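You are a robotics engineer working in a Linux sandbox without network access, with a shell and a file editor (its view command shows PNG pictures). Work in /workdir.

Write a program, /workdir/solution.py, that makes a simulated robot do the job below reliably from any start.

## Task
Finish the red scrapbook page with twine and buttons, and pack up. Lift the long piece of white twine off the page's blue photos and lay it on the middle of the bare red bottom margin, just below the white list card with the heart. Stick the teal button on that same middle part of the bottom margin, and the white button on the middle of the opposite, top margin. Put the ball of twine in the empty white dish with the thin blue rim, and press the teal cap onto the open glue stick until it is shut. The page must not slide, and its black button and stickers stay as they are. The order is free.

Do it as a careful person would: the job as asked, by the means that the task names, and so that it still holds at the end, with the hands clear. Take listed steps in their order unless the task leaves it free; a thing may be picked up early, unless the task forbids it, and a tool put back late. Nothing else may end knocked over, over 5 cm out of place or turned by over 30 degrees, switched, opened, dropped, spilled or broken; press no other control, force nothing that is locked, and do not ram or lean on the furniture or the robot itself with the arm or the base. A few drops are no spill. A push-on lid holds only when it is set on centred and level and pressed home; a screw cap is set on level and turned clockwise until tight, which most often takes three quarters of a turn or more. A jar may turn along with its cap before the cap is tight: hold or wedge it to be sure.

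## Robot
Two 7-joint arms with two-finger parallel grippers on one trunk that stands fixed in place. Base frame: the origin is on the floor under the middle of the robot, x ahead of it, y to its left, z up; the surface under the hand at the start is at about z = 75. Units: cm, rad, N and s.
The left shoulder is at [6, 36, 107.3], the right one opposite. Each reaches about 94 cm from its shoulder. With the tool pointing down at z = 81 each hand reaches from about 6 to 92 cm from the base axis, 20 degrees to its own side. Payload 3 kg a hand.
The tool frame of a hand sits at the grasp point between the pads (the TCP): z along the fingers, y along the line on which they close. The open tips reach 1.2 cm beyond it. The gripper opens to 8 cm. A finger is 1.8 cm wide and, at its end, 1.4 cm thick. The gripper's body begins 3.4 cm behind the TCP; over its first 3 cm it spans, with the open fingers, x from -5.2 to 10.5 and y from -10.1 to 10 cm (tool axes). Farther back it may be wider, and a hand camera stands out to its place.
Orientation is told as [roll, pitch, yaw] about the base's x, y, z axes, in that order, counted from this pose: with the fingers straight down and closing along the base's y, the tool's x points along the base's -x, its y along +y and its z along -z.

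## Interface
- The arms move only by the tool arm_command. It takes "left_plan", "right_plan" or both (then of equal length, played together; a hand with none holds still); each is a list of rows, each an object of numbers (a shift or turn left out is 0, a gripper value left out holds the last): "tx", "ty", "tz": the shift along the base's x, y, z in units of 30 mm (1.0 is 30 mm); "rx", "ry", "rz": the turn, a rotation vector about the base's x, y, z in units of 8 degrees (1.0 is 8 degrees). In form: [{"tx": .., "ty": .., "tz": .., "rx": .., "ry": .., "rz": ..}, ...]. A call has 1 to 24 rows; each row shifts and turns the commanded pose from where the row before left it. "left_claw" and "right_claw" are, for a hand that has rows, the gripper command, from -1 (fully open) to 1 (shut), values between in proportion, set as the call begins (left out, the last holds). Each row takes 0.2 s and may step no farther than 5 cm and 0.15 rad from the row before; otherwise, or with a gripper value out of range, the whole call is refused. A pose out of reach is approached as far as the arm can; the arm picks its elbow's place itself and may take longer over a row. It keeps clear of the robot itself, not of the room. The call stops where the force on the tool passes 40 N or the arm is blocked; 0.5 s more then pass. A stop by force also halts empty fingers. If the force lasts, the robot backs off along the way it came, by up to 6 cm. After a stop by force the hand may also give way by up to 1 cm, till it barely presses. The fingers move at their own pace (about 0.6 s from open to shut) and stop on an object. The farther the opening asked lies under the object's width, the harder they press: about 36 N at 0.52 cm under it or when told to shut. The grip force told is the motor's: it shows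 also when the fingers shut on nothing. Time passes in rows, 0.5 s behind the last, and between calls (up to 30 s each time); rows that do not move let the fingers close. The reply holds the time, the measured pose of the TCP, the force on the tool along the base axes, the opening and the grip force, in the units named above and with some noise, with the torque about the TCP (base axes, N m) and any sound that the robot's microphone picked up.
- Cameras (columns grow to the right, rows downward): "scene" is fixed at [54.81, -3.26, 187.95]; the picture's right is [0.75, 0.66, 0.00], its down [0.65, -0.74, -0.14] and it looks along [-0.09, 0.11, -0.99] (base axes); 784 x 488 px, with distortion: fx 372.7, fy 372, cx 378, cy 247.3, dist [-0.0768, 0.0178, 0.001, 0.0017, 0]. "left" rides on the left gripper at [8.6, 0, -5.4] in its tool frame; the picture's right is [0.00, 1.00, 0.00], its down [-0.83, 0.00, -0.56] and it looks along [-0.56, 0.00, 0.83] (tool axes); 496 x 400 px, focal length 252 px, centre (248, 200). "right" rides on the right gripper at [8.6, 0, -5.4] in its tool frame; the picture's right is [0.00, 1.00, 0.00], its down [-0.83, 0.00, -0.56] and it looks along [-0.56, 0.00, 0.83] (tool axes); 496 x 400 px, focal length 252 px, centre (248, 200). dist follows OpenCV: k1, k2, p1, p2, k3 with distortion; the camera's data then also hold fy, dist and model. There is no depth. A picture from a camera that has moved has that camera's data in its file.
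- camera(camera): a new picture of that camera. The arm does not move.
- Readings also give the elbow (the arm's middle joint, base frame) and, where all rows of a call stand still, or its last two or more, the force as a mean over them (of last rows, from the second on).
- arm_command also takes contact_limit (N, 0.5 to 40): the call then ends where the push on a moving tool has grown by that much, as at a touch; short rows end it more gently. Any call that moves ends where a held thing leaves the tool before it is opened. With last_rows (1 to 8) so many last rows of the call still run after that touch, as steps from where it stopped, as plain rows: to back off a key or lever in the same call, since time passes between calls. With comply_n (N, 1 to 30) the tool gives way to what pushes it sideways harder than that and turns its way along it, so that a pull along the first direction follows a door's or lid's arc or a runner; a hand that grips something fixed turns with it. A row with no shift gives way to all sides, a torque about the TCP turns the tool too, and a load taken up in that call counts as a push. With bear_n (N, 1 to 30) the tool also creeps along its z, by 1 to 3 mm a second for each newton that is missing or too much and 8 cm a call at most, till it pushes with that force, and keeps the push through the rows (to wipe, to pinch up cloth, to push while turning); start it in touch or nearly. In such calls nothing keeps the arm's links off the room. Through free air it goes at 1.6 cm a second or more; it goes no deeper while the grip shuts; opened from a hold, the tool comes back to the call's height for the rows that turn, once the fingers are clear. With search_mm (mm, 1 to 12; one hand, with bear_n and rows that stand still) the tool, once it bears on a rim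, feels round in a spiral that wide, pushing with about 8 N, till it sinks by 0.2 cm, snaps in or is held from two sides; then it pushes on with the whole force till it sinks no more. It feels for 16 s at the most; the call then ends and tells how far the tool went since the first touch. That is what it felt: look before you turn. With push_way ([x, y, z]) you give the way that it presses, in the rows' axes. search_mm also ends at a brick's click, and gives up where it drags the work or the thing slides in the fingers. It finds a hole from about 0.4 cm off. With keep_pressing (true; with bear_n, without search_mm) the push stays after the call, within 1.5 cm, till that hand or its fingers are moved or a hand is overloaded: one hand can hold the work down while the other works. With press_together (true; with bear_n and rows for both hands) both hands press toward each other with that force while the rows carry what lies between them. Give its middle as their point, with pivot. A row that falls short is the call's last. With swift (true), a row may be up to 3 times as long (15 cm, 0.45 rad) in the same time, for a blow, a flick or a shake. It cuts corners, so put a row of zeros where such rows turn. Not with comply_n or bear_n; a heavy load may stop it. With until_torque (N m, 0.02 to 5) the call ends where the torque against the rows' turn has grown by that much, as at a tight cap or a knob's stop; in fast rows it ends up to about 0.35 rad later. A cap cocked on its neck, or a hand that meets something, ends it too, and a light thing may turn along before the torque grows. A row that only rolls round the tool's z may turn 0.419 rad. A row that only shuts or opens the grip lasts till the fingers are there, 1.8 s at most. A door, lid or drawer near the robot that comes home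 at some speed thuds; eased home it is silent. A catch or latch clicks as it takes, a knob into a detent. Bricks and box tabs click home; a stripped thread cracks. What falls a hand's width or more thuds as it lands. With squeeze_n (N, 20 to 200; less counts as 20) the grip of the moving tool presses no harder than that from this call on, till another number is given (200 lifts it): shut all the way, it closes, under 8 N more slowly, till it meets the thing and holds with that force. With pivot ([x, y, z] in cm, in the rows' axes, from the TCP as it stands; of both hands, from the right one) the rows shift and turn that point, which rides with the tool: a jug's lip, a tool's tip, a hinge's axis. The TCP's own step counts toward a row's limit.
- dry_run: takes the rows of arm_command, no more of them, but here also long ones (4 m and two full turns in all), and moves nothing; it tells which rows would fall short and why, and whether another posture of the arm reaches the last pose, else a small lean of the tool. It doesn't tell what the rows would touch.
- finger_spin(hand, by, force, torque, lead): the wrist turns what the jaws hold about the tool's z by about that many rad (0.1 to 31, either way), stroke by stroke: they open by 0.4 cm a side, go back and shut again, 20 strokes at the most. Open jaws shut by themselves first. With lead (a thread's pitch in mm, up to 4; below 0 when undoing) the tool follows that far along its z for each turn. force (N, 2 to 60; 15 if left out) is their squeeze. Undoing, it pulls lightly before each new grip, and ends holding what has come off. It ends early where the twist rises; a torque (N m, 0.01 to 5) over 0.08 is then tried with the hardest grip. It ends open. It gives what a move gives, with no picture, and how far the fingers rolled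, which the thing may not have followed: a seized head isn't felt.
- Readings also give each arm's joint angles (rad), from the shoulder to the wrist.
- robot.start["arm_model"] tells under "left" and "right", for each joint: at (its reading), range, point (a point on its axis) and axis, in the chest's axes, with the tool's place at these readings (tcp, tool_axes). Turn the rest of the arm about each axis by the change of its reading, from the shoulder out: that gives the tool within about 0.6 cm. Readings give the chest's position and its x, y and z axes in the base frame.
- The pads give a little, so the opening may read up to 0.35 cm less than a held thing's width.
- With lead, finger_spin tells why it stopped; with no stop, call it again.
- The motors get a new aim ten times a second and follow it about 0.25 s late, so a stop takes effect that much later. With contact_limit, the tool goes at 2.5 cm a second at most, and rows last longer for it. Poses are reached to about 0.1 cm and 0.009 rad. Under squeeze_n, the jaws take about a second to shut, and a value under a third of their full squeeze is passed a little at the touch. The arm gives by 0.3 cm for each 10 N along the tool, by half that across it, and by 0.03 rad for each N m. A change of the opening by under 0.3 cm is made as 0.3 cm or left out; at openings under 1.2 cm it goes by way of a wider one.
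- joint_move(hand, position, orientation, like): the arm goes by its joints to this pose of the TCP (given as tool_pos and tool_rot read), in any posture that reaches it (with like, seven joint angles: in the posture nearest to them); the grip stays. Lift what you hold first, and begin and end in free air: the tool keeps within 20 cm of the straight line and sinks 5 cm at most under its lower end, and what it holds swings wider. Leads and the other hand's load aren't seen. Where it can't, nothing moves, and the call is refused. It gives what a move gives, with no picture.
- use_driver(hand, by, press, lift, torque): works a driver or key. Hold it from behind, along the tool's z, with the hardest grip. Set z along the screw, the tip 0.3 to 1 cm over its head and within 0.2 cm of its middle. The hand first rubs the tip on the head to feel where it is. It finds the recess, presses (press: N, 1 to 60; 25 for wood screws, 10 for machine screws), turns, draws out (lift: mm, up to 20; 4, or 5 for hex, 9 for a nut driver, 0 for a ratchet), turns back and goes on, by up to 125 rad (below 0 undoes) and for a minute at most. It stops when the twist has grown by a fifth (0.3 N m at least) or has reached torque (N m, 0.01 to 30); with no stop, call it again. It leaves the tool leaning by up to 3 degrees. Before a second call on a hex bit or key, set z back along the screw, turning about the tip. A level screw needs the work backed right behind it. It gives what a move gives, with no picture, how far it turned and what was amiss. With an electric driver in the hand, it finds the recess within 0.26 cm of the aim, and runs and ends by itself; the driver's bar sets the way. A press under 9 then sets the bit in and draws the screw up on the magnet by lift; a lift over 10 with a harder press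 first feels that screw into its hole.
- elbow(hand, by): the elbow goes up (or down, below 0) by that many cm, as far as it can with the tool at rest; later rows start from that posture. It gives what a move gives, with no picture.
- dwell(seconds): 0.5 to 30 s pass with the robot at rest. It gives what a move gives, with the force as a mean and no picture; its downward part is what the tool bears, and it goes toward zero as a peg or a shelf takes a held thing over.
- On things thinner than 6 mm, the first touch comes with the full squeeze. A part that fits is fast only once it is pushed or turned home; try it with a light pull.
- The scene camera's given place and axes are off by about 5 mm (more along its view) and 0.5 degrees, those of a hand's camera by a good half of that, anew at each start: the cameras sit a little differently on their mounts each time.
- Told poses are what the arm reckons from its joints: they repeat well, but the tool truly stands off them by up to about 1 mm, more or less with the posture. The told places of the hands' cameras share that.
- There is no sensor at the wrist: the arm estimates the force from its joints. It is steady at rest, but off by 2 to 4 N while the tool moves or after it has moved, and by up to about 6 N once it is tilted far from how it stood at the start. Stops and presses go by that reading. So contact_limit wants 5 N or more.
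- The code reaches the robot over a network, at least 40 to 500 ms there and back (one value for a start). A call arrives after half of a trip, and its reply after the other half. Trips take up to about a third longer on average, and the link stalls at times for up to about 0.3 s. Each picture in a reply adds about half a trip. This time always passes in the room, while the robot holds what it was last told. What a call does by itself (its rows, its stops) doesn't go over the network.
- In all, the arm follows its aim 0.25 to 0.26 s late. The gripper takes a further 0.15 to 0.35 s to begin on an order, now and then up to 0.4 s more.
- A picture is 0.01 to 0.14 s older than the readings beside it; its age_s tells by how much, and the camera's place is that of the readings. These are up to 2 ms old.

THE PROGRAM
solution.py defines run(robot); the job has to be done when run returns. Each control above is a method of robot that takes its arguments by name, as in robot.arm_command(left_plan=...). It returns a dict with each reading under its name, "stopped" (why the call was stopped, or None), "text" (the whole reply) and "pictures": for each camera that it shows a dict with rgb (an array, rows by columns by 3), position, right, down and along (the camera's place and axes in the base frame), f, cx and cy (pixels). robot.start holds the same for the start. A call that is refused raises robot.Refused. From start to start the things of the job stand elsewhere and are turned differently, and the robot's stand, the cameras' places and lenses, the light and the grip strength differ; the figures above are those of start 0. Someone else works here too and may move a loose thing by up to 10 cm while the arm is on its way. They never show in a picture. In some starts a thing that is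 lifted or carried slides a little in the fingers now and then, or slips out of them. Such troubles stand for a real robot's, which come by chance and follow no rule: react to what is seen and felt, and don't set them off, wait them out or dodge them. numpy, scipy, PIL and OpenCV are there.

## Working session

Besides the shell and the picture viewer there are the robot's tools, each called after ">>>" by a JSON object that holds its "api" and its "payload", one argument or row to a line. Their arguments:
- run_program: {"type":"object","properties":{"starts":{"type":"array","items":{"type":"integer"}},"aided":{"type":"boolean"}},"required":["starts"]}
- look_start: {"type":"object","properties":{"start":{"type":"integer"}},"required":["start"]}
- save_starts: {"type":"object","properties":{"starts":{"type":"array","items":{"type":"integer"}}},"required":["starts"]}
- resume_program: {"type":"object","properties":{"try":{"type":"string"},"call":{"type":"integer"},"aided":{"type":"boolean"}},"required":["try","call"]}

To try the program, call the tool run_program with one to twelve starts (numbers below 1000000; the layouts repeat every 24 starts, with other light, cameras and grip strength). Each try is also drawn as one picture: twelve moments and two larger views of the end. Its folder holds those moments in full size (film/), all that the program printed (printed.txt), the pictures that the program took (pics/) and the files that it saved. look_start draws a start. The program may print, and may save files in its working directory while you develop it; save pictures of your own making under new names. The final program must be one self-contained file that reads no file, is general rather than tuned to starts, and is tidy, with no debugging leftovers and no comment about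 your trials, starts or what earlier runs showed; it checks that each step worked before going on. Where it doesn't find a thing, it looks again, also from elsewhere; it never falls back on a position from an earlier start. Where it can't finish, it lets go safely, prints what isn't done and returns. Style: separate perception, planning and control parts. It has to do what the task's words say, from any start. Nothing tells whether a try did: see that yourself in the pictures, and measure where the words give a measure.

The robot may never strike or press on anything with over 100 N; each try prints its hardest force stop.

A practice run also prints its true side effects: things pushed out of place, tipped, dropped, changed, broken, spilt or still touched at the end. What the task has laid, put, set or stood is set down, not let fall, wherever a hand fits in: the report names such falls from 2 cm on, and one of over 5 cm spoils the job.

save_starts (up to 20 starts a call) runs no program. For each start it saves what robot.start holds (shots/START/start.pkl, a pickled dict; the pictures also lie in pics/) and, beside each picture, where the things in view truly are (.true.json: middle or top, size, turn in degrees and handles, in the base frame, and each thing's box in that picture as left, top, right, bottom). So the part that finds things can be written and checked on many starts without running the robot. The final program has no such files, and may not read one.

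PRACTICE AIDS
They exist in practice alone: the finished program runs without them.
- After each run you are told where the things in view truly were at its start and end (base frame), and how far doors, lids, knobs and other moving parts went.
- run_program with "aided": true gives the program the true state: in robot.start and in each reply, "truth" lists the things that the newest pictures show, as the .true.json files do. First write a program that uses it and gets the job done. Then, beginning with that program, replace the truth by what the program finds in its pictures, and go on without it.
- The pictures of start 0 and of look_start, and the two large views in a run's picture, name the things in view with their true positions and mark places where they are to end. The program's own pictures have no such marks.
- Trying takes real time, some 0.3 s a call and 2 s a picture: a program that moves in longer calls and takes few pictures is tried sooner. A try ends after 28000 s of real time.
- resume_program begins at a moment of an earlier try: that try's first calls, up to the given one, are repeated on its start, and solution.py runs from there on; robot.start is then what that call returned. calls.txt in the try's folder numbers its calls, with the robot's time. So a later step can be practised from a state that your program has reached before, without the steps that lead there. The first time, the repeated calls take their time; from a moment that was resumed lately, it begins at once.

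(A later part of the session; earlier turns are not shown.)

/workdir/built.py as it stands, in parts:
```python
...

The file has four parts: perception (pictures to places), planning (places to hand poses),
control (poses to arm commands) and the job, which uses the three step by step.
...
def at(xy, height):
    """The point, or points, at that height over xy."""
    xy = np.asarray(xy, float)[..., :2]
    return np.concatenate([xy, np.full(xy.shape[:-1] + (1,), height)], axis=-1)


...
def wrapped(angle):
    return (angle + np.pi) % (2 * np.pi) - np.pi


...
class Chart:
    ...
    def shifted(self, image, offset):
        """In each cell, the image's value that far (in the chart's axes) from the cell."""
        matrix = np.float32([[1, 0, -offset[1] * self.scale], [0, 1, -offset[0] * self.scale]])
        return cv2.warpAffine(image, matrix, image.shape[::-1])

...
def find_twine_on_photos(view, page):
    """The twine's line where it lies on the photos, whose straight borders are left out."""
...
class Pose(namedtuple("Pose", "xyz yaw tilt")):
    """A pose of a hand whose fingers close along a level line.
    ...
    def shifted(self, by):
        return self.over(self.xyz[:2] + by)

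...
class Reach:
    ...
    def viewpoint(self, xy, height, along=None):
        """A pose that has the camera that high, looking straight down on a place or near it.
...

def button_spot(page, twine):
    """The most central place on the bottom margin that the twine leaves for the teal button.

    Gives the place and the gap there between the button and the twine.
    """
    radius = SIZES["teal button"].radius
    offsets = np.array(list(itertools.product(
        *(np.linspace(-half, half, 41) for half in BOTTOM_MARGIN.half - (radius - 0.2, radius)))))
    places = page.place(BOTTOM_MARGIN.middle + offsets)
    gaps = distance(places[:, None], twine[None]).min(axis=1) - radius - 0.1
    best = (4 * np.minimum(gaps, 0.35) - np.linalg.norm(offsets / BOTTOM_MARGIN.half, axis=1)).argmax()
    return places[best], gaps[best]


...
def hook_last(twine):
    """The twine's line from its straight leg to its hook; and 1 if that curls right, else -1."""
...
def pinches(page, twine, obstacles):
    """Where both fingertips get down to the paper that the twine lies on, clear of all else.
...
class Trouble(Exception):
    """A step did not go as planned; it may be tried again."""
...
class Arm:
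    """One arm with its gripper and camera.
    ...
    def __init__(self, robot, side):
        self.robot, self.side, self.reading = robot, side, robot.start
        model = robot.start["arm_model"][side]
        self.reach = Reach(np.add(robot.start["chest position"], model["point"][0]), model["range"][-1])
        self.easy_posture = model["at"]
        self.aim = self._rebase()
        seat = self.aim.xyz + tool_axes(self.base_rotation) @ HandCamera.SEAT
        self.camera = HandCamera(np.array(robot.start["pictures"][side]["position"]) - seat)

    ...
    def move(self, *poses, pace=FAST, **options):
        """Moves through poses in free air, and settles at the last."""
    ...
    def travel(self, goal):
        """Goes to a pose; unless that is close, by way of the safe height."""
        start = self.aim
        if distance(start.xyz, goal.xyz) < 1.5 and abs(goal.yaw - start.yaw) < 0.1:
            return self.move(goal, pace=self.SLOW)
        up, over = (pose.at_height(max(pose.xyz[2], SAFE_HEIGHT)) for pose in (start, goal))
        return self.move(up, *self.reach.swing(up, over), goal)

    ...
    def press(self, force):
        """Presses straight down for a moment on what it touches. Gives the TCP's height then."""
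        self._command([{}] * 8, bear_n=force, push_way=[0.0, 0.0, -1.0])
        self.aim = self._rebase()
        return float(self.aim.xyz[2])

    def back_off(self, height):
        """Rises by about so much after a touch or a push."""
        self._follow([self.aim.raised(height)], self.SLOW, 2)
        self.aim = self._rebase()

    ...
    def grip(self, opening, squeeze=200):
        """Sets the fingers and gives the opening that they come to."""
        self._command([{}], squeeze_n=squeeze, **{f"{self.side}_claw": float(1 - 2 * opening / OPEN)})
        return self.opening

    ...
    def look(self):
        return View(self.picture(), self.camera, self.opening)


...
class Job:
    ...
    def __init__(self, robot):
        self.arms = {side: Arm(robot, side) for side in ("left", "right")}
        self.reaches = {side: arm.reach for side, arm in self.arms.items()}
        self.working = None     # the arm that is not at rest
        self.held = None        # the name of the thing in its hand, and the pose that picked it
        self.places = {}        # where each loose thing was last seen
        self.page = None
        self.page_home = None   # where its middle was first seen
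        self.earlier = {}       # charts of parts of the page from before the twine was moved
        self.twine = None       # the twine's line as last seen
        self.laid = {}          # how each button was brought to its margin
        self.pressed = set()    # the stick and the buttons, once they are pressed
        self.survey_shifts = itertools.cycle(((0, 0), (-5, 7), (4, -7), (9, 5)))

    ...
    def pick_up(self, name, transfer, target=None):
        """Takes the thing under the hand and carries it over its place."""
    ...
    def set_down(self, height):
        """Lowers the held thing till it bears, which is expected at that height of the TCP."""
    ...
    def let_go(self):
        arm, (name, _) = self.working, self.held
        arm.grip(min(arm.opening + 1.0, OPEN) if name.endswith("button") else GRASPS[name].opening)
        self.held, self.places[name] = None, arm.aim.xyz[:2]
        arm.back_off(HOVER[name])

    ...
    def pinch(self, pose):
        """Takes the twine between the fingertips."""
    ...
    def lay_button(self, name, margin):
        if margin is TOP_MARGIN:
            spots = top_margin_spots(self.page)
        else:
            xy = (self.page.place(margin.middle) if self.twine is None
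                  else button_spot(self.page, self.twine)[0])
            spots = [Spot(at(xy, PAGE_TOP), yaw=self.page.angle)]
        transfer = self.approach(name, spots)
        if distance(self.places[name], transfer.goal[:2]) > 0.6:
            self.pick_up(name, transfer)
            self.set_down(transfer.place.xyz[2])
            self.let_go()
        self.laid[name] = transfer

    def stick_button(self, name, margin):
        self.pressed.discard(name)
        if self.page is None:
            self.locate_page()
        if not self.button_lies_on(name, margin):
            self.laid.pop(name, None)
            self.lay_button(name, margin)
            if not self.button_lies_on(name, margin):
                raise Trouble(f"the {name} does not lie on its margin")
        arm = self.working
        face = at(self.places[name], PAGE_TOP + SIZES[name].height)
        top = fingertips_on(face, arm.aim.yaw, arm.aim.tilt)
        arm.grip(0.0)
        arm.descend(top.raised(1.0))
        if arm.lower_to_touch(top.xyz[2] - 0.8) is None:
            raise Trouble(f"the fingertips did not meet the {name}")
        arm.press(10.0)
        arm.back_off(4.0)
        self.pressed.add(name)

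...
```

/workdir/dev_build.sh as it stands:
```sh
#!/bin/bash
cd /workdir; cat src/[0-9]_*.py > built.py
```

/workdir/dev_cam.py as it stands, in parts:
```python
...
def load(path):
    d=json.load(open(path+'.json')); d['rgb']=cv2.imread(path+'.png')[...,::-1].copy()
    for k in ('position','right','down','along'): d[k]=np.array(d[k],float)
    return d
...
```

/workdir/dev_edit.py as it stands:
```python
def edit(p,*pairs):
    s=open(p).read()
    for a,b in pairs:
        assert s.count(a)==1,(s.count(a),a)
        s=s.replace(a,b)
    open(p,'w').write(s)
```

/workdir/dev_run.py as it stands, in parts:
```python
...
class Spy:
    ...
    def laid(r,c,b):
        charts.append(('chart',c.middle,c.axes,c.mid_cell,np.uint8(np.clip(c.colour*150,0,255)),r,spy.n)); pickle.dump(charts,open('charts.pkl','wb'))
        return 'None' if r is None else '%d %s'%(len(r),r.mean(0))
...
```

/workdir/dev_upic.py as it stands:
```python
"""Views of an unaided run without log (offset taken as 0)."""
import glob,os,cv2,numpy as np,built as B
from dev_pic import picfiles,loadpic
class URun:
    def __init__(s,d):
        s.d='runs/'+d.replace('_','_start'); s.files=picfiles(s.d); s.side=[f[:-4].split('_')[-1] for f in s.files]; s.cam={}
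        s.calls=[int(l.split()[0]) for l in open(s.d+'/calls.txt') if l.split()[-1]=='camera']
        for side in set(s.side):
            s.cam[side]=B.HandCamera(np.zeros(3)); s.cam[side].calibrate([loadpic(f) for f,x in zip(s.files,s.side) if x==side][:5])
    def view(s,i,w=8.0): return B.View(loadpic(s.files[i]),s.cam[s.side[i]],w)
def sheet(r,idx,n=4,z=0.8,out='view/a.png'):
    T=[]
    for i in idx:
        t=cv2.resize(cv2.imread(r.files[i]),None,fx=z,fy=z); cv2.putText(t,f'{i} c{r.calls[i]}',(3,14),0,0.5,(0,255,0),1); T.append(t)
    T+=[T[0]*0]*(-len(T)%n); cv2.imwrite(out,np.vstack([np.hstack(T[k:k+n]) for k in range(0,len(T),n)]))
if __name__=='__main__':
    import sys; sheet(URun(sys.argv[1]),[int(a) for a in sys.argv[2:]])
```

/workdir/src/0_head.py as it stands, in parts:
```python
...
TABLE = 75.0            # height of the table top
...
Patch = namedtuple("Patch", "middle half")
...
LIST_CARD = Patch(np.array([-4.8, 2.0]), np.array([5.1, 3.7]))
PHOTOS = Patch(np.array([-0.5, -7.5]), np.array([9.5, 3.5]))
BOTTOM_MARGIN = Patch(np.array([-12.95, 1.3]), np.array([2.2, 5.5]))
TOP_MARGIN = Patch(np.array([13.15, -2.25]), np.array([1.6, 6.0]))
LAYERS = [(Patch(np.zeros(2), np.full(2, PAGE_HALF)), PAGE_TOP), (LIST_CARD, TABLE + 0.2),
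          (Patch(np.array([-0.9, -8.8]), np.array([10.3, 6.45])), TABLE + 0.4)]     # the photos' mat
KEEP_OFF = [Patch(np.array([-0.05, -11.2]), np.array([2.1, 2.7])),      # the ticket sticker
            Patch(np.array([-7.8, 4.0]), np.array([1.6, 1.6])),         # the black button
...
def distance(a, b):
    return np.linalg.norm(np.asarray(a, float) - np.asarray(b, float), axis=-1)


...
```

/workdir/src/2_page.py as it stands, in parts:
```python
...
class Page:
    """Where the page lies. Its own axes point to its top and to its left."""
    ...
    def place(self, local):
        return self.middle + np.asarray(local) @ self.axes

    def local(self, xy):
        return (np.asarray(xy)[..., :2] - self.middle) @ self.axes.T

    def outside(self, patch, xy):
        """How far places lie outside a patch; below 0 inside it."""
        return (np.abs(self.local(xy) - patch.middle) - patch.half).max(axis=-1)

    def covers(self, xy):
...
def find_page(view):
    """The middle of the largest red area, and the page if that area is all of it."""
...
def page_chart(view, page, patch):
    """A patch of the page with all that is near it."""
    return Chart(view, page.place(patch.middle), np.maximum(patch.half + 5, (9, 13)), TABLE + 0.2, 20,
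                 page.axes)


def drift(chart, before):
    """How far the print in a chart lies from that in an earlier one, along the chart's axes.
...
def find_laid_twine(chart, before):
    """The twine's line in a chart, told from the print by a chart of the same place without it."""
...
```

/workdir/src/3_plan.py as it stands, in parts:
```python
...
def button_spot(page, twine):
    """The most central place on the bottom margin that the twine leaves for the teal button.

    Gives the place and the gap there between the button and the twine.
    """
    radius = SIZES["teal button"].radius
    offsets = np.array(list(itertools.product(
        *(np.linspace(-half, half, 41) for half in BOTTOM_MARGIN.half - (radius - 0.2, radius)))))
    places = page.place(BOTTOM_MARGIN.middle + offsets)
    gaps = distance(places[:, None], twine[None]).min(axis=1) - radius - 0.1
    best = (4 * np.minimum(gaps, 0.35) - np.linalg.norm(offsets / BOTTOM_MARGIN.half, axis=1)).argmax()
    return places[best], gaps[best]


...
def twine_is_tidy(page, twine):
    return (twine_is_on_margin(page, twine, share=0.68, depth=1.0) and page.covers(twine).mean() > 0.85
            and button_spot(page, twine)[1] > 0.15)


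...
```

```bash
cd /workdir && cat > dev_spots.py <<'E'
"""Twine lines of unaided runs, cached."""
import sys,pickle,os
from dev_upic import *
def lines(name):
    r=URun(name)
    for i in range(15,len(r.files)):
        v=r.view(i)
        if v.origin[2]>110:
            mid,pg=B.find_page(v)
            if pg: break
    v1=r.view(i+1); sh=B.drift(*(B.page_chart(e,pg,B.BOTTOM_MARGIN) for e in (v1,v))); pg=B.Page(pg.place(sh),pg.angle)
    before=B.page_chart(v1,pg,B.BOTTOM_MARGIN); out=[]
    for k in range(i+3,len(r.files)):
        v=r.view(k)
        if abs(v.origin[2]-v1.origin[2])<0.5 and B.distance(v.origin[:2],v1.origin[:2])<2:
            sh=B.drift(B.page_chart(v,pg,B.BOTTOM_MARGIN),before)
            if sh is None: continue
            pg=B.Page(pg.place(sh),pg.angle); ch=B.page_chart(v,pg,B.BOTTOM_MARGIN)
            out.append((k,pg.middle,pg.angle,B.find_laid_twine(ch,before),np.uint8(np.clip(ch.colour[...,::-1]*170,0,255))))
    return name,out
if __name__=='__main__':
    from multiprocessing import Pool
    D=pickle.load(open('/tmp/lines.pkl','rb')) if os.path.exists('/tmp/lines.pkl') else {}
    with Pool(4) as p: D.update(dict(p.map(lines,[n for n in sys.argv[1:] if n not in D])))
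    pickle.dump(D,open('/tmp/lines.pkl','wb'))
E
time python dev_spots.py $(for s in $(seq 128 139); do echo 026_$s; done) $(for s in $(seq 140 151); do echo 027_$s; done)
python - <<'E'
from dev_edit import edit
edit('src/0_head.py',
('''PHOTOS = Patch(np.array([-0.5, -7.5]), np.array([9.5, 3.5]))
''','''PHOTOS = Patch(np.array([-0.5, -7.5]), np.array([9.5, 3.5]))
PHOTO_MAT = Patch(np.array([-0.9, -8.8]), np.array([10.3, 6.45]))
'''),
('''          (Patch(np.array([-0.9, -8.8]), np.array([10.3, 6.45])), TABLE + 0.4)]     # the photos' mat
''','''          (PHOTO_MAT, TABLE + 0.4)]
'''))
edit('src/2_page.py',
('''        return (np.abs(self.local(xy) - patch.middle) - patch.half).max(axis=-1)
''','''        beyond = np.abs(self.local(xy) - patch.middle) - patch.half
        return np.linalg.norm(np.maximum(beyond, 0), axis=-1) + np.minimum(beyond.max(axis=-1), 0)
'''))
edit('src/3_plan.py',
('''    Gives the place and the gap there between the button and the twine.
''','''    Gives the place and the gap there between the button and the twine or the photos' raised mat.
'''),
('''    gaps = distance(places[:, None], twine[None]).min(axis=1) - radius - 0.1
''','''    to_twine = distance(places[:, None], twine[None]).min(axis=1)
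    gaps = np.minimum(to_twine, page.outside(PHOTO_MAT, places)) - radius - 0.1
'''))
E
./dev_build.sh; python - <<'E'
import pickle,numpy as np,built as B,ckpt_027 as O
np.set_printoptions(precision=2,suppress=True)
D=pickle.load(open('/tmp/lines.pkl','rb'))
for n,L in D.items():
    s=n
    for k,m,a,t,im in L[:-3]:
        if t is None: s+=' None'; continue
        p=B.Page(m,a); x,g=B.button_spot(p,t); xo,go=O.button_spot(O.Page(m,a),t)
        s+=f" | {k} old {p.local(xo)-B.BOTTOM_MARGIN.middle} {go:.2f} new {p.local(x)-B.BOTTOM_MARGIN.middle} {g:.2f} {B.twine_is_tidy(p,t)} sh{(p.outside(B.BOTTOM_MARGIN,t)<0.1).mean():.2f}"
    print(s)
E
```

```text
026_128 | 25 old [ 0.56 -1.09] 0.39 new [ 0.56 -1.09] 0.39 True sh0.75
026_129 | 24 old [ 0.56 -2.61] 0.36 new [ 0.56 -2.61] 0.33 True sh0.91
026_130 | 25 old [ 0.25 -3.26] 0.38 new [ 0.25 -3.05] 0.32 True sh0.93
026_131 | 25 old [ 0.12 -1.09] 0.36 new [ 0.12 -1.09] 0.36 True sh0.93
026_132 | 24 old [ 0.25 -1.09] 0.37 new [ 0.25 -1.09] 0.37 True sh0.91
026_133 | 46 old [ 0.31 -0.87] 0.37 new [ 0.31 -0.87] 0.37 True sh0.84
026_134 | 85 old [ 0.31 -0.44] 0.37 new [ 0.31 -0.44] 0.37 True sh0.93
026_135 | 24 old [-1.12 -1.52] 0.35 new [-1.12 -1.52] 0.35 True sh0.90
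026_136 | 24 old [ 0.56 -0.87] 0.35 new [ 0.56 -0.87] 0.35 True sh0.93
026_137 | 24 old [ 0.25 -1.74] 0.36 new [ 0.25 -1.74] 0.36 True sh0.94
026_138 | 24 old [ 0.44 -1.31] 0.36 new [ 0.44 -1.31] 0.36 True sh0.93
026_139 | 25 old [ 0.31 -0.87] 0.39 new [ 0.31 -0.87] 0.39 True sh0.82
027_140 | 24 old [ 0.75 -1.74] 0.36 new [ 0.75 -1.74] 0.36 True sh0.72
027_141 | 28 old [-1.25  1.74] 0.20 new [-1.25  1.74] 0.20 True sh0.71
027_142 | 24 old [ 0.19 -2.83] 0.36 new [ 0.19 -2.83] 0.36 True sh0.92
027_143 | 25 old [ 0.31 -1.96] 0.35 new [ 0.31 -1.96] 0.35 True sh0.94
027_144 | 24 old [ 0.5  -0.87] 0.36 new [ 0.5  -0.87] 0.36 True sh0.71
027_145 | 24 old [ 0.5  -3.04] 0.40 new [ 0.44 -2.83] 0.28 True sh0.90
027_146 | 24 old [ 1.06 -3.7 ] 0.39 new [-1.25  1.3 ] 0.19 True sh0.90
027_147 | 27 old [ 0.12 -3.05] 0.35 new [ 0.12 -3.05] 0.35 True sh0.93
027_148 | 25 old [ 0.69 -2.83] 0.38 new [ 0.63 -2.61] 0.28 True sh0.83
027_149 | 24 old [-0.   -2.61] 0.36 new [-0.   -2.61] 0.36 True sh0.93
027_150 | 24 old [ 0.31 -0.44] 0.39 new [ 0.31 -0.44] 0.39 True sh0.72
027_151 | 24 old [ 0.44 -0.87] 0.36 new [ 0.44 -0.87] 0.36 True sh0.73
real	3m22.695s
user	6m8.196s
sys	0m2.612s
```

```bash
cd /workdir && cat > dev_lines.py <<'E'
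import pickle,numpy as np,built as B,cv2,sys
D=pickle.load(open('/tmp/lines.pkl','rb')); T=[]
for n,L in D.items():
    if not any(n.startswith(a) for a in sys.argv[1:]): continue
    k,m,a,t,im=L[-1]; p=B.Page(m,a); im=im.copy()
    h=B.BOTTOM_MARGIN.half*20; cv2.rectangle(im,(int(260-h[1]),int(180-h[0])),(int(260+h[1]),int(180+h[0])),(0,255,0),1)
    im=cv2.resize(im[105:275,70:450],None,fx=1.04,fy=1.04)
    cv2.putText(im,n+(' %.2f'%(p.outside(B.BOTTOM_MARGIN,t)<0.1).mean() if t is not None else ' none'),(3,12),0,0.45,(255,0,0),1); T.append(im)
n=4; T+=[T[0]*0]*(-len(T)%n); cv2.imwrite('view/a.png',np.vstack([np.hstack(T[k:k+n]) for k in range(0,len(T),n)]))
E
python dev_lines.py 026 027
```

```text
(no output)
```

View /workdir/view/a.png

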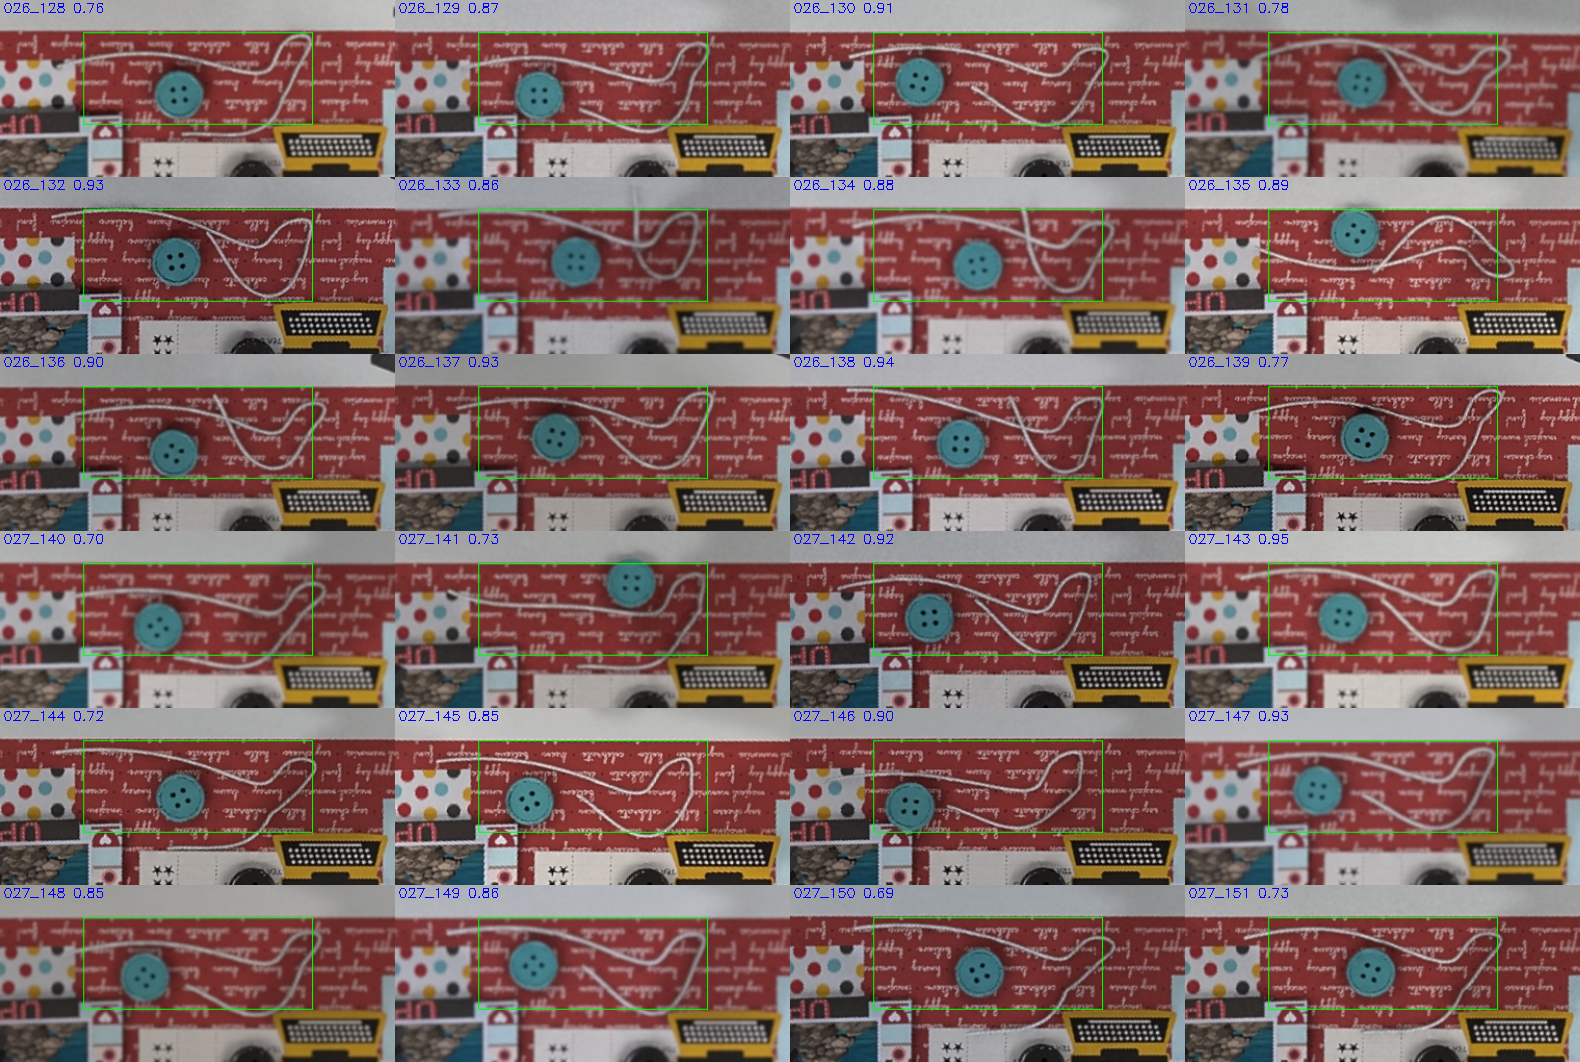

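```bash
cd /workdir && cat > /tmp/pinch.py <<'E'
import sys,pickle,os
sys.path.insert(0,'/workdir')
from dev_upic import *
import json
def one(name):
    cv2.setNumThreads(1)
    r=URun(name)
    for i in range(15,len(r.files)):
        v=r.view(i)
        if v.origin[2]>110:
            mid,pg=B.find_page(v)
            if pg: break
    v1=r.view(i+1); sh=B.drift(*(B.page_chart(e,pg,B.BOTTOM_MARGIN) for e in (v1,v))); pg=B.Page(pg.place(sh),pg.angle)
    v2=r.view(i+2); t=B.find_twine_on_photos(v2,pg)
    return name,(pg.middle,pg.angle,t,r.side[i+2])
if __name__=='__main__':
    from multiprocessing import Pool
    D=pickle.load(open('/tmp/pinch.pkl','rb')) if os.path.exists('/tmp/pinch.pkl') else {}
    with Pool(4) as p: D.update(dict(p.map(one,[n for n in sys.argv[1:] if n not in D])))
    pickle.dump(D,open('/tmp/pinch.pkl','wb'))
E
time OMP_NUM_THREADS=1 python /tmp/pinch.py $(for s in $(seq 128 139); do echo 026_$s; done) $(for s in $(seq 140 151); do echo 027_$s; done)
cat > /tmp/pinch2.py <<'E'
import sys; sys.path.insert(0,'/workdir')
import pickle,numpy as np,ckpt_027 as B
np.set_printoptions(precision=2,suppress=True,linewidth=200)
P=pickle.load(open('/tmp/pinch.pkl','rb')); L=pickle.load(open('/tmp/lines.pkl','rb'))
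rows=[]
for n,(m,a,t,side) in P.items():
    pg=B.Page(m,a); t,curl=B.hook_last(t)
    opts=[(i*0.2,p) for i,p in B.pinches(pg,t,[])]
    s,p=min(opts,key=lambda o:abs(o[0]-B.HOLD_AT))
    k,m2,a2,t2,im=L[n][0]; p2=B.Page(m2,a2); t2,_=B.hook_last(t2); l2=p2.local(t2)-B.BOTTOM_MARGIN.middle
    l=pg.local(t); ang=lambda d:np.degrees(np.arctan2(d[1],d[0]))
    rows.append((s,f"{n} {side[0]} len {len(t)*.2:.1f} s {s:.1f} at {pg.local(p.xyz)} yaw {np.degrees(B.wrapped(p.yaw-a)):.0f} tail {ang(l[-1]-l[-15]):.0f} opts {min(o[0] for o in opts if o[0]>13):.1f}-{max(o[0] for o in opts):.1f} | laid len {len(t2)*.2:.1f} end {l2[-1]} tail {ang(l2[-1]-l2[-15]):.0f} maxu {l2[:,0].max():.2f} share {(p2.outside(B.BOTTOM_MARGIN,t2)<0.1).mean():.2f}"))
for s,r in sorted(rows): print(r)
E
python /tmp/pinch2.py
```

```text
026_129 r len 22.2 s 15.6 at [-5.25 -6.86] yaw 120 tail 28 opts 15.6-21.0 | laid len 22.0 end [ 1.49 -1.21] tail -107 maxu 2.42 share 0.91
026_133 r len 22.2 s 15.6 at [-5.21 -6.71] yaw 117 tail 28 opts 15.4-20.8 | laid len 22.2 end [-3.4   1.44] tail -178 maxu 1.12 share 0.84
026_135 r len 22.0 s 15.6 at [-5.34 -6.67] yaw 119 tail 27 opts 15.6-20.6 | laid len 22.0 end [ 0.97 -0.9 ] tail -41 maxu 0.97 share 0.90
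026_136 r len 22.2 s 15.6 at [-5.25 -6.85] yaw 116 tail 28 opts 15.6-21.2 | laid len 21.8 end [-1.83  0.48] tail -136 maxu 1.75 share 0.93
026_137 r len 22.2 s 15.6 at [-5.24 -6.89] yaw 121 tail 26 opts 15.6-21.2 | laid len 22.4 end [-0.77 -0.5 ] tail -134 maxu 1.82 share 0.94
026_138 r len 22.2 s 15.6 at [-5.15 -6.83] yaw 119 tail 27 opts 15.6-21.0 | laid len 22.2 end [-1.77  0.48] tail -157 maxu 1.84 share 0.93
026_139 r len 22.2 s 15.6 at [-5.24 -6.76] yaw 119 tail 28 opts 15.6-20.8 | laid len 22.2 end [ 2.36 -0.82] tail -89 maxu 2.36 share 0.82
027_140 r len 22.2 s 15.6 at [-5.32 -6.73] yaw 116 tail 27 opts 15.6-20.8 | laid len 21.8 end [ 2.29 -1.16] tail -99 maxu 2.77 share 0.72
027_141 r len 22.2 s 15.6 at [-5.22 -6.88] yaw 118 tail 28 opts 15.6-21.2 | laid len 22.2 end [ 3.05 -0.86] tail -88 maxu 3.05 share 0.71
027_144 r len 22.2 s 15.6 at [-5.19 -6.72] yaw 119 tail 27 opts 15.6-20.8 | laid len 22.4 end [ 3.08 -1.62] tail -89 maxu 3.08 share 0.71
027_145 r len 22.0 s 15.6 at [-5.31 -6.75] yaw 118 tail 27 opts 15.6-20.8 | laid len 22.2 end [ 0.38 -1.3 ] tail -121 maxu 2.26 share 0.90
027_149 r len 22.4 s 15.6 at [-5.25 -6.8 ] yaw 121 tail 27 opts 15.6-20.8 | laid len 22.2 end [ 0.25 -1.01] tail -125 maxu 2.17 share 0.93
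027_150 r len 22.2 s 15.6 at [-5.23 -6.79] yaw 120 tail 27 opts 15.6-20.8 | laid len 22.2 end [ 3.51 -1.1 ] tail -83 maxu 3.51 share 0.72
026_128 r len 22.4 s 15.8 at [-5.3 -6.7] yaw 120 tail 28 opts 15.8-21.0 | laid len 22.2 end [ 2.69 -0.74] tail -91 maxu 2.77 share 0.75
026_130 r len 22.4 s 15.8 at [-5.35 -6.66] yaw 116 tail 26 opts 15.8-20.8 | laid len 22.4 end [ 0.31 -1.47] tail -120 maxu 2.07 share 0.93
026_131 r len 18.8 s 15.8 at [-5.29 -6.7 ] yaw 116 tail 89 opts 15.8-17.8 | laid len 21.8 end [-1.22 -0.11] tail -142 maxu 1.63 share 0.93
026_132 r len 22.2 s 15.8 at [-5.43 -6.72] yaw 116 tail 28 opts 15.8-21.0 | laid len 22.0 end [-1.06  0.11] tail -147 maxu 1.97 share 0.91
027_142 r len 22.4 s 15.8 at [-5.28 -6.85] yaw 120 tail 27 opts 15.8-21.2 | laid len 22.4 end [-0.37 -1.26] tail -128 maxu 1.89 share 0.92
027_143 r len 22.4 s 15.8 at [-5.3 -6.8] yaw 116 tail 27 opts 15.8-21.2 | laid len 22.4 end [-0.42 -0.54] tail -134 maxu 1.96 share 0.94
027_146 r len 22.4 s 15.8 at [-5.2  -6.78] yaw 119 tail 27 opts 15.8-21.0 | laid len 22.0 end [ 0.94 -1.97] tail -110 maxu 2.03 share 0.90
027_147 r len 22.2 s 15.8 at [-5.36 -6.61] yaw 118 tail 26 opts 15.8-20.8 | laid len 22.2 end [ 0.55 -1.47] tail -113 maxu 1.87 share 0.93
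027_148 r len 22.2 s 15.8 at [-5.27 -6.69] yaw 117 tail 27 opts 15.8-20.8 | laid len 21.6 end [ 0.99 -1.07] tail -117 maxu 2.57 share 0.83
027_151 r len 22.4 s 15.8 at [-5.3  -6.74] yaw 118 tail 27 opts 15.8-21.2 | laid len 22.2 end [ 3.2  -1.11] tail -89 maxu 3.20 share 0.73
026_134 r len 22.4 s 16.0 at [-5.4  -6.54] yaw 115 tail 26 opts 16.0-20.8 | laid len 22.0 end [-2.27  1.25] tail -166 maxu 1.73 share 0.93
real	0m44.264s
user	1m24.241s
sys	0m1.282s
```

```bash
cd /workdir && python - <<'E'
from dev_edit import edit
edit('src/3_plan.py',
('''def button_spot(page, twine):
    """The most central place on the bottom margin that the twine leaves for the teal button.

    Gives the place and the gap there between the button and the twine or the photos' raised mat.
''','''def button_spot(page, bumps):
    """The most central place on the bottom margin where the teal button can lie flat.

    It keeps off the photos' raised mat and the bumps, such as the points of the twine.
    Gives the place and the gap that is left there round the button.
'''),
('''    to_twine = distance(places[:, None], twine[None]).min(axis=1)
    gaps = np.minimum(to_twine, page.outside(PHOTO_MAT, places)) - radius - 0.1
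''','''    to_bumps = distance(places[:, None], np.reshape(bumps, (1, -1, 2))).min(axis=1, initial=np.inf)
    gaps = np.minimum(to_bumps, page.outside(PHOTO_MAT, places)) - radius - 0.1
'''))
edit('src/5_job.py',
('''        self.pressed = set() ''','''        self.bumps = []         # where a button did not lie flat
        self.pressed = set() '''),
('''            xy = (self.page.place(margin.middle) if self.twine is None
                  else button_spot(self.page, self.twine)[0])
''','''            xy, _ = button_spot(self.page, self.bumps + ([] if self.twine is None else list(self.twine)))
'''),
('''        if distance(self.places[name], transfer.goal[:2]) > 0.6:
            self.pick_up(name, transfer)
            self.set_down(transfer.place.xyz[2])
            self.let_go()
''','''        self.pick_up(name, transfer)
        self.set_down(transfer.place.xyz[2])
        self.let_go()
'''),
('''        arm.press(10.0)
        arm.back_off(4.0)
''','''        height = arm.press(10.0)
        arm.back_off(4.0)
        if height > top.xyz[2] + 0.15:
            self.bumps.append(self.places[name])
            del self.laid[name]
            raise Trouble(f"the {name} does not lie flat")
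'''))
E
./dev_build.sh; awk 'length>105' built.py; python dev_mock.py 0.05 0 8; cat dev_x1.py | head -40; ls shots | head -30; for s in 140 141 144 150 151 142 143; do echo $s $(awk '$4=="camera"{printf "%s ",$1}' runs/027_start$s/calls.txt); done
```

```text
All done.
start 0 calls 183 time 399
All done.
start 8 calls 185 time 402
from built import *
import pickle,json
np.set_printoptions(precision=2,suppress=True,linewidth=200)
def start_number(robot):
    for s in range(24):
        if np.allclose(pickle.load(open(f'/workdir/shots/{s}/start.pkl','rb'))['left_tool_pos'],robot.start['left_tool_pos'],atol=0.3): return s
def setup(robot,side='right'):
    arms={s:Arm(robot,s) for s in('left','right')}; a=arms[side]; o=arms['left' if side=='right' else 'right']
    o.move(Pose(np.array([38,48*np.sign(o.shoulder[1]),108]),0,0))
    P=[]
    for x,y in((42,-8),(42,12)):
        a.move(camera_over((x,y),30,0),rest=1); P.append(a.picture())
    assert a.camera.calibrate(P)
    yaw=np.pi if side=='right' else -np.pi
    near=np.array([70,0.])
    for _ in range(3):
        a.move(camera_over(near-[10,0],38,yaw),rest=1); near,page=find_page(a.look())
        if page: break
    return a,o,page,yaw
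def pinch(a,xy,yaw,z0=77.1):
    p=Pose(at(xy,80),yaw,0); a.move(p); a.grip(1.3); a.move(p.at_height(z0),pace=a.SLOW); z=a.lower_to_touch(75.8); a.grip(0); return z
def run(robot):
    n=start_number(robot); s,span,dyaw,sg=VARIANTS[n]
    a,o,page,yaw=setup(robot)
    a.move(camera_over(page.place(PHOTOS.middle+[-3,0]),18,yaw),rest=1); line=find_twine_on_photos(a.look(),page)
    if page.local(line[0])[0]<page.local(line[-1])[0]: line=line[::-1]
    look=camera_over(page.place(BOTTOM_MARGIN.middle+[-2,0]),15,yaw); a.move(look,rest=2); before=page_chart(a.look(),page,BOTTOM_MARGIN,np.array([5,7]))
    i=int(s/0.2); d=line[i-4]-line[i+4]; g=np.arctan2(d[1],d[0])
    z=pinch(a,line[i-2:i+3].mean(0),g)
    a.move(a.aim.raised(13),pace=1)
    lay=Pose(at(page.place(BOTTOM_MARGIN.middle+[0,sg*(2.2-span)]),89),page.angle-sg*np.pi/2+dyaw,0)
    a.move(lay,pace=1.5,rest=2); a.look(); end=lay.over(page.place(BOTTOM_MARGIN.middle+[0,sg*2.2]))
    a.move(lay.at_height(87),end.at_height(76.9),end.at_height(76.55),pace=0.7); a.grip(1.0); a.move(end.at_height(82),pace=0.7)
    a.move(look,rest=2); now=page_chart(a.look(),page,BOTTOM_MARGIN,np.array([5,7]))
    pickle.dump((page,before,now,VARIANTS[n]),open('charts.pkl','wb'))
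    print(VARIANTS[n],'touch %.2f'%z,page.middle,'%.1f'%np.degrees(page.angle),len(line))
VARIANTS={0:(9,8.5,0,-1),2:(9,8.5,0,-1),3:(8,8.5,0,-1),4:(7,8.5,0,-1),5:(9.8,8.5,0,-1),6:(9,7,0,-1),7:(9,10,0,-1),9:(9,8.5,-0.3,-1),10:(9,8.5,0.3,-1),14:(8,7,0,-1),15:(9,8.5,0,1),18:(8,10,0,-1)}
0
1
10
11
12
13
14
15
16
17
18
19
2
20
21
22
23
3
4
5
6
7
8
9
140 5 7 9 11 13 17 19 21 23 25 28 32 34 39 47 50 54 56 61 63 72 74 77 80 94 96 100 102 113 116 119 121 125 127 141 149 154 156 171 179 182 187 191 193 197 200
141 5 7 9 11 13 17 19 21 23 25 28 30 32 34 36 40 42 47 55 58 62 64 69 71 83 85 88 91 105 107 111 113 126 134 138 140 154 162 165 169 172 174 177 180
144 5 7 9 11 13 17 19 21 23 25 28 32 34 39 47 49 54 56 61 63 73 75 78 81 95 97 101 103 116 124 128 130 143 151 154 158 161 163 166 169
150 5 7 9 11 13 17 19 21 23 25 28 32 34 39 47 50 54 56 61 63 72 74 77 80 94 96 100 102 115 123 131 133 147 155 158 162 165 167 170 173
151 5 7 9 11 13 17 19 21 23 25 28 32 34 39 47 49 54 56 61 63 72 74 77 80 94 96 101 103 117 125 130 132 146 154 157 162 166 168 172 175
142 5 7 9 11 13 17 19 21 23 25 28 32 34 39 47 50 54 56 61 63 73 75 78 81 95 97 102 104 118 126 131 133 148 156 159 164 168 170 174 177
143 5 7 9 11 13 17 19 21 23 25 28 32 34 39 47 50 54 56 61 63 65 74 76 79 82 96 98 103 105 119 127 132 134 148 156 159 164 168 170 174 177
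```

```bash
cd /workdir && cat > dev_wig.py <<'E'
"""Resume with the twine hanging over the first station; lay it by a variant and measure."""
import os,sys,pickle,json,numpy as np,cv2
import built as B
np.set_printoptions(precision=2,suppress=True,linewidth=200)
def prepare(name):
    from dev_upic import URun
    r=URun(name)
    for i in range(15,len(r.files)):
        v=r.view(i)
        if v.origin[2]>110:
            mid,pg=B.find_page(v)
            if pg: break
    v1=r.view(i+1); sh=B.drift(*(B.page_chart(e,pg,B.BOTTOM_MARGIN) for e in (v1,v))); pg=B.Page(pg.place(sh),pg.angle)
    pickle.dump((pg,B.page_chart(v1,pg,B.BOTTOM_MARGIN),r.cam['right']),open(f'/workdir/data/wig_{name}.pkl','wb')); print(name,'resume at',r.calls[i+2]+7)
class Fake:
    def __init__(s,robot):
        s.r=robot; s.Refused=robot.Refused; s.start=dict(robot.start); base=pickle.load(open('/workdir/shots/0/start.pkl','rb'))
        s.start['arm_model']=base['arm_model']; s.start['pictures']=base['pictures']; s.start.setdefault('chest position',base['chest position'])
    def __getattr__(s,n): return getattr(s.r,n)
def measure(arm,pg,before,tag):
    arm.travel(arm.reach.viewpoint(pg.place(B.BOTTOM_MARGIN.middle),18,pg.angle)); arm.grip(8.0); v=arm.look()
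    sh=B.drift(B.page_chart(v,pg,B.BOTTOM_MARGIN),before); p2=B.Page(pg.place(sh),pg.angle); ch=B.page_chart(v,p2,B.BOTTOM_MARGIN); t=B.find_laid_twine(ch,before)
    im=np.uint8(np.clip(ch.colour[...,::-1]*170,0,255)).copy(); h=B.BOTTOM_MARGIN.half*20
    cv2.rectangle(im,(int(260-h[1]),int(180-h[0])),(int(260+h[1]),int(180+h[0])),(0,255,0),1)
    im=im[105:275,70:450].copy(); share=0
    if t is not None:
        t,_=B.hook_last(t); l=p2.local(t)-B.BOTTOM_MARGIN.middle; share=(p2.outside(B.BOTTOM_MARGIN,t)<0.1).mean(); d=l[-1]-l[-15]; x,g=B.button_spot(p2,t)
        line=f"{tag} slid {sh} share {share:.2f} tail {np.degrees(np.arctan2(d[1],d[0])):.0f} u {l[:,0].min():.1f}..{l[:,0].max():.1f} l {l[:,1].min():.1f}..{l[:,1].max():.1f} spot {p2.local(x)-B.BOTTOM_MARGIN.middle} {g:.2f}"
    else: line=tag+' none'
    cv2.putText(im,f'{tag} {share:.2f}',(3,12),0,0.45,(255,0,0),1); cv2.imwrite(f'lay_{tag}.png',im)
    return p2,t,line
def stations(pg,path):
    return [B.Pose(B.at(pg.place(B.BOTTOM_MARGIN.middle+(u,l)),B.TABLE+B.TIP+h),pg.angle+a,0.0) for u,l,h,a in path]
def run(robot):
    cfg=json.load(open('/workdir/wig.json')); robot=Fake(robot); arm=B.Arm(robot,'right'); best=None
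    for name in cfg['names']:
        pg,before,cam=pickle.load(open(f'/workdir/data/wig_{name}.pkl','rb'))
        if abs(cfg['clock'][name]-robot.start['clock'])<0.3: break
    else: raise SystemExit('which start? %s'%robot.start['clock'])
    arm.camera=cam; first=stations(pg,[(0.3,-9.0,14.6,-0.7)])[0]
    turn=arm.aim.yaw-first.yaw; off=arm.aim.xyz[:2]-first.xyz[:2]
    way=[p.shifted(off)._replace(yaw=p.yaw+turn) for p in stations(pg,cfg['path'])]
    if cfg.get('peek'): arm.look()
    arm.move(*way,pace=arm.SLOW)
    if cfg.get('peek'): arm.look()
    arm.grip(B.PINCH_OPENING); arm.back_off(3.0)
    print(measure(arm,pg,before,name[-3:]+cfg['tag'])[2])
if __name__=='__main__':
    for n in sys.argv[1:]: prepare(n)
E
python dev_wig.py 027_140 027_141 027_144 027_150 027_151 027_142 027_143 027_146 026_133 026_134 026_138 | tee /tmp/resume.txt
python - <<'E'
import json
clock={}
for l in open('/tmp/resume.txt'):
    n,_,_,c=l.split(); clock[n]=[float(x.split()[1]) for x in open('/workdir/runs/'+n.replace('_','_start')+'/calls.txt') if x.split()[0]==c][0]
print(clock)
json.dump(dict(names=list(clock),clock=clock,tag='a',peek=1,path=[(0.3,-9,12.6,-0.7),(0.6,3.3,3.5,-0.7),(0.6,4.1,0.7,-0.7),(0.6,4.1,0.5,-1.3),(0.6,4.1,0.25,-0.7)]),open('/workdir/wig.json','w'))
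E
printf "import sys; sys.path.insert(0,'/workdir')\nimport dev_wig\ndef run(robot): dev_wig.run(robot)\n" > solution.py
```

```text
027_140 resume at 87
027_141 resume at 98
027_144 resume at 88
027_150 resume at 87
027_151 resume at 87
027_142 resume at 88
027_143 resume at 89
027_146 resume at 93
026_133 resume at 142
026_134 resume at 237
026_138 resume at 88
{'027_140': 206.9, '027_141': 198.5, '027_144': 190.8, '027_150': 190.3, '027_151': 193.2, '027_142': 202.1, '027_143': 187.0, '027_146': 202.5, '026_133': 265.9, '026_134': 411.6, '026_138': 192.6}
```

>>> {"api": "resume_program", "payload": {
  "try": "027_start150",
  "call": 87
}}

```text
start 150: the program ran to its end; ended at 210 s after 9 calls; force stops 0; side effects: none; picture: runs/028_start150/film.png
truly, at the start (base frame, cm): long piece of twine middle [67.8, -3.1, 75.5]; page bottom margin top [56.8, 5.4, 75.0], turned -95.0 degrees; self-adhesive button middle [46.4, 3.8, 75.3], turned -143.0 degrees; page top margin top [82.5, -0.4, 75.0], turned -95.0 degrees; self-adhesive button middle [41.3, 10.5, 75.3], turned -101.0 degrees; ball of twine middle [46.2, 38.4, 78.3], turned 71.0 degrees; bead dish middle [33.5, 53.7, 76.2], turned -157.0 degrees; glue stick middle [35.6, -16.3, 79.1], turned 0.0 degrees; film strip paper middle [59.3, 33.9, 75.0], its own corners [[56.6, 34.8, 75.0], [57.7, 31.6, 75.0], [62.0, 33.1, 75.0], [61.0, 36.3, 75.0]], 100% lying open; paper camera middle [59.3, 36.2, 75.2], its own corners [[57.5, 38.4, 75.2], [56.4, 35.8, 75.2], [61.1, 33.9, 75.2], [62.2, 36.5, 75.3]], 100% lying open; paper pennant middle [59.6, 36.7, 75.2], its own corners [[58.3, 36.7, 75.2], [58.3, 36.5, 75.2], [61.4, 35.5, 75.3], [60.4, 38.1, 75.2]], 100% lying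 open; black paper offcut middle [56.6, 38.6, 75.0], its own corners [[52.5, 39.2, 75.0], [55.8, 35.1, 75.0], [60.4, 37.5, 75.0], [57.6, 42.7, 75.0]], 100% lying open; paper film frame middle [63.2, 35.6, 75.3], its own corners [[61.7, 36.1, 75.2], [62.1, 34.4, 75.2], [64.6, 35.1, 75.3], [64.2, 36.9, 75.3]], 100% lying open; brown tape roll middle [68.7, 28.6, 75.3], turned -90.0 degrees; round paper tag middle [62.7, 37.9, 75.3], its own corners [[60.8, 39.8, 75.2], [60.7, 35.8, 75.3], [64.7, 36.0, 75.4], [64.7, 40.1, 75.3]], 100% lying open; paper label middle [56.9, 40.8, 75.2], its own corners [[56.9, 42.2, 75.2], [56.4, 39.5, 75.2], [56.9, 39.3, 75.2], [57.4, 42.1, 75.2]], 100% lying open
truly, at the end (base frame, cm): long piece of twine middle [57.1, 6.3, 75.1]; page bottom margin top [56.9, 5.5, 75.0], turned -95.0 degrees; self-adhesive button middle [46.4, 3.8, 75.3], turned -143.0 degrees; page top margin top [82.6, -0.3, 75.0], turned -95.0 degrees; self-adhesive button middle [41.3, 10.5, 75.3], turned -101.0 degrees; ball of twine middle [33.4, 53.8, 79.1], turned 101.0 degrees; bead dish middle [33.5, 53.7, 76.2], turned -157.0 degrees; self-adhesive button middle [62.2, 7.6, 75.4], turned -70.0 degrees; heart sticker middle [65.4, 5.0, 75.2], turned -90.0 degrees; short piece of twine middle [64.2, 8.7, 75.3]; scrapbook page middle [69.8, 3.0, 75.2], turned -95.0 degrees; ticket booth sticker middle [68.4, -8.1, 75.6], turned -90.0 degrees; star sticker middle [80.4, 10.0, 75.3], turned -90.0 degrees; brown tape roll middle [68.7, 28.6, 75.3], turned -90.0 degrees; checked paper scrap middle [91.2, 8.0, 75.0], its own corners [[90.1, 12.5, 75.0], [88.8, 4.1, 75.0], [92.3, 3.5, 75.0], [93.6, 11.9, 75.0]], 100% lying open; film strip paper middle [59.3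, 33.9, 75.0], its own corners [[56.6, 34.8, 75.0], [57.7, 31.6, 75.0], [62.0, 33.1, 75.0], [61.0, 36.3, 75.0]], 100% lying open
150a slid [0.16 0.04] share 0.72 tail -79 u -2.2..4.1 l -6.7..5.4 spot [ 0.31 -0.44] 0.38
```

```bash
cd /workdir && ls runs/028_start150 runs/028_start150/pics && python - <<'E'
import cv2,glob,numpy as np
F=[f for f in sorted(glob.glob('runs/028_start150/pics/*right.png'))][-3:]
T=[cv2.imread(f) for f in F]; cv2.imwrite('view/a.png',np.hstack(T)); print(F)
E
```

```text
runs/028_start150:
calls.txt
film
film.png
lay_150a.png
pics
printed.txt
solution.py

runs/028_start150/pics:
113_right.json
113_right.png
117_right.json
117_right.png
122_right.json
122_right.png
['runs/028_start150/pics/113_right.png', 'runs/028_start150/pics/117_right.png', 'runs/028_start150/pics/122_right.png']
```

View /workdir/view/a.png

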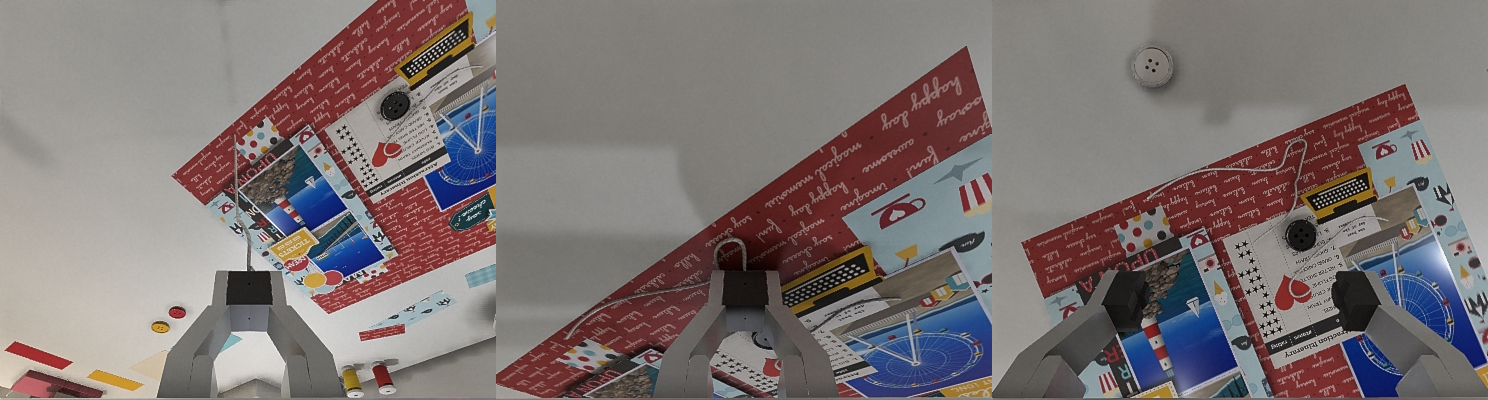

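```bash
cd /workdir && cat > dev_cfg.py <<'E'
import json,sys
c=json.load(open('/workdir/wig.json')); c.update(tag=sys.argv[1],peek=0,path=eval(sys.argv[2])); json.dump(c,open('/workdir/wig.json','w'))
E
python dev_cfg.py b "[(-0.7,-9.6,14.6,-1.3),(-0.7,-9.6,12.6,-1.3),(-0.4,2.7,3.5,-1.3),(0.6,4.1,0.7,-0.7),(0.6,4.1,0.25,-0.7)]"
```

```text
(no output)
```

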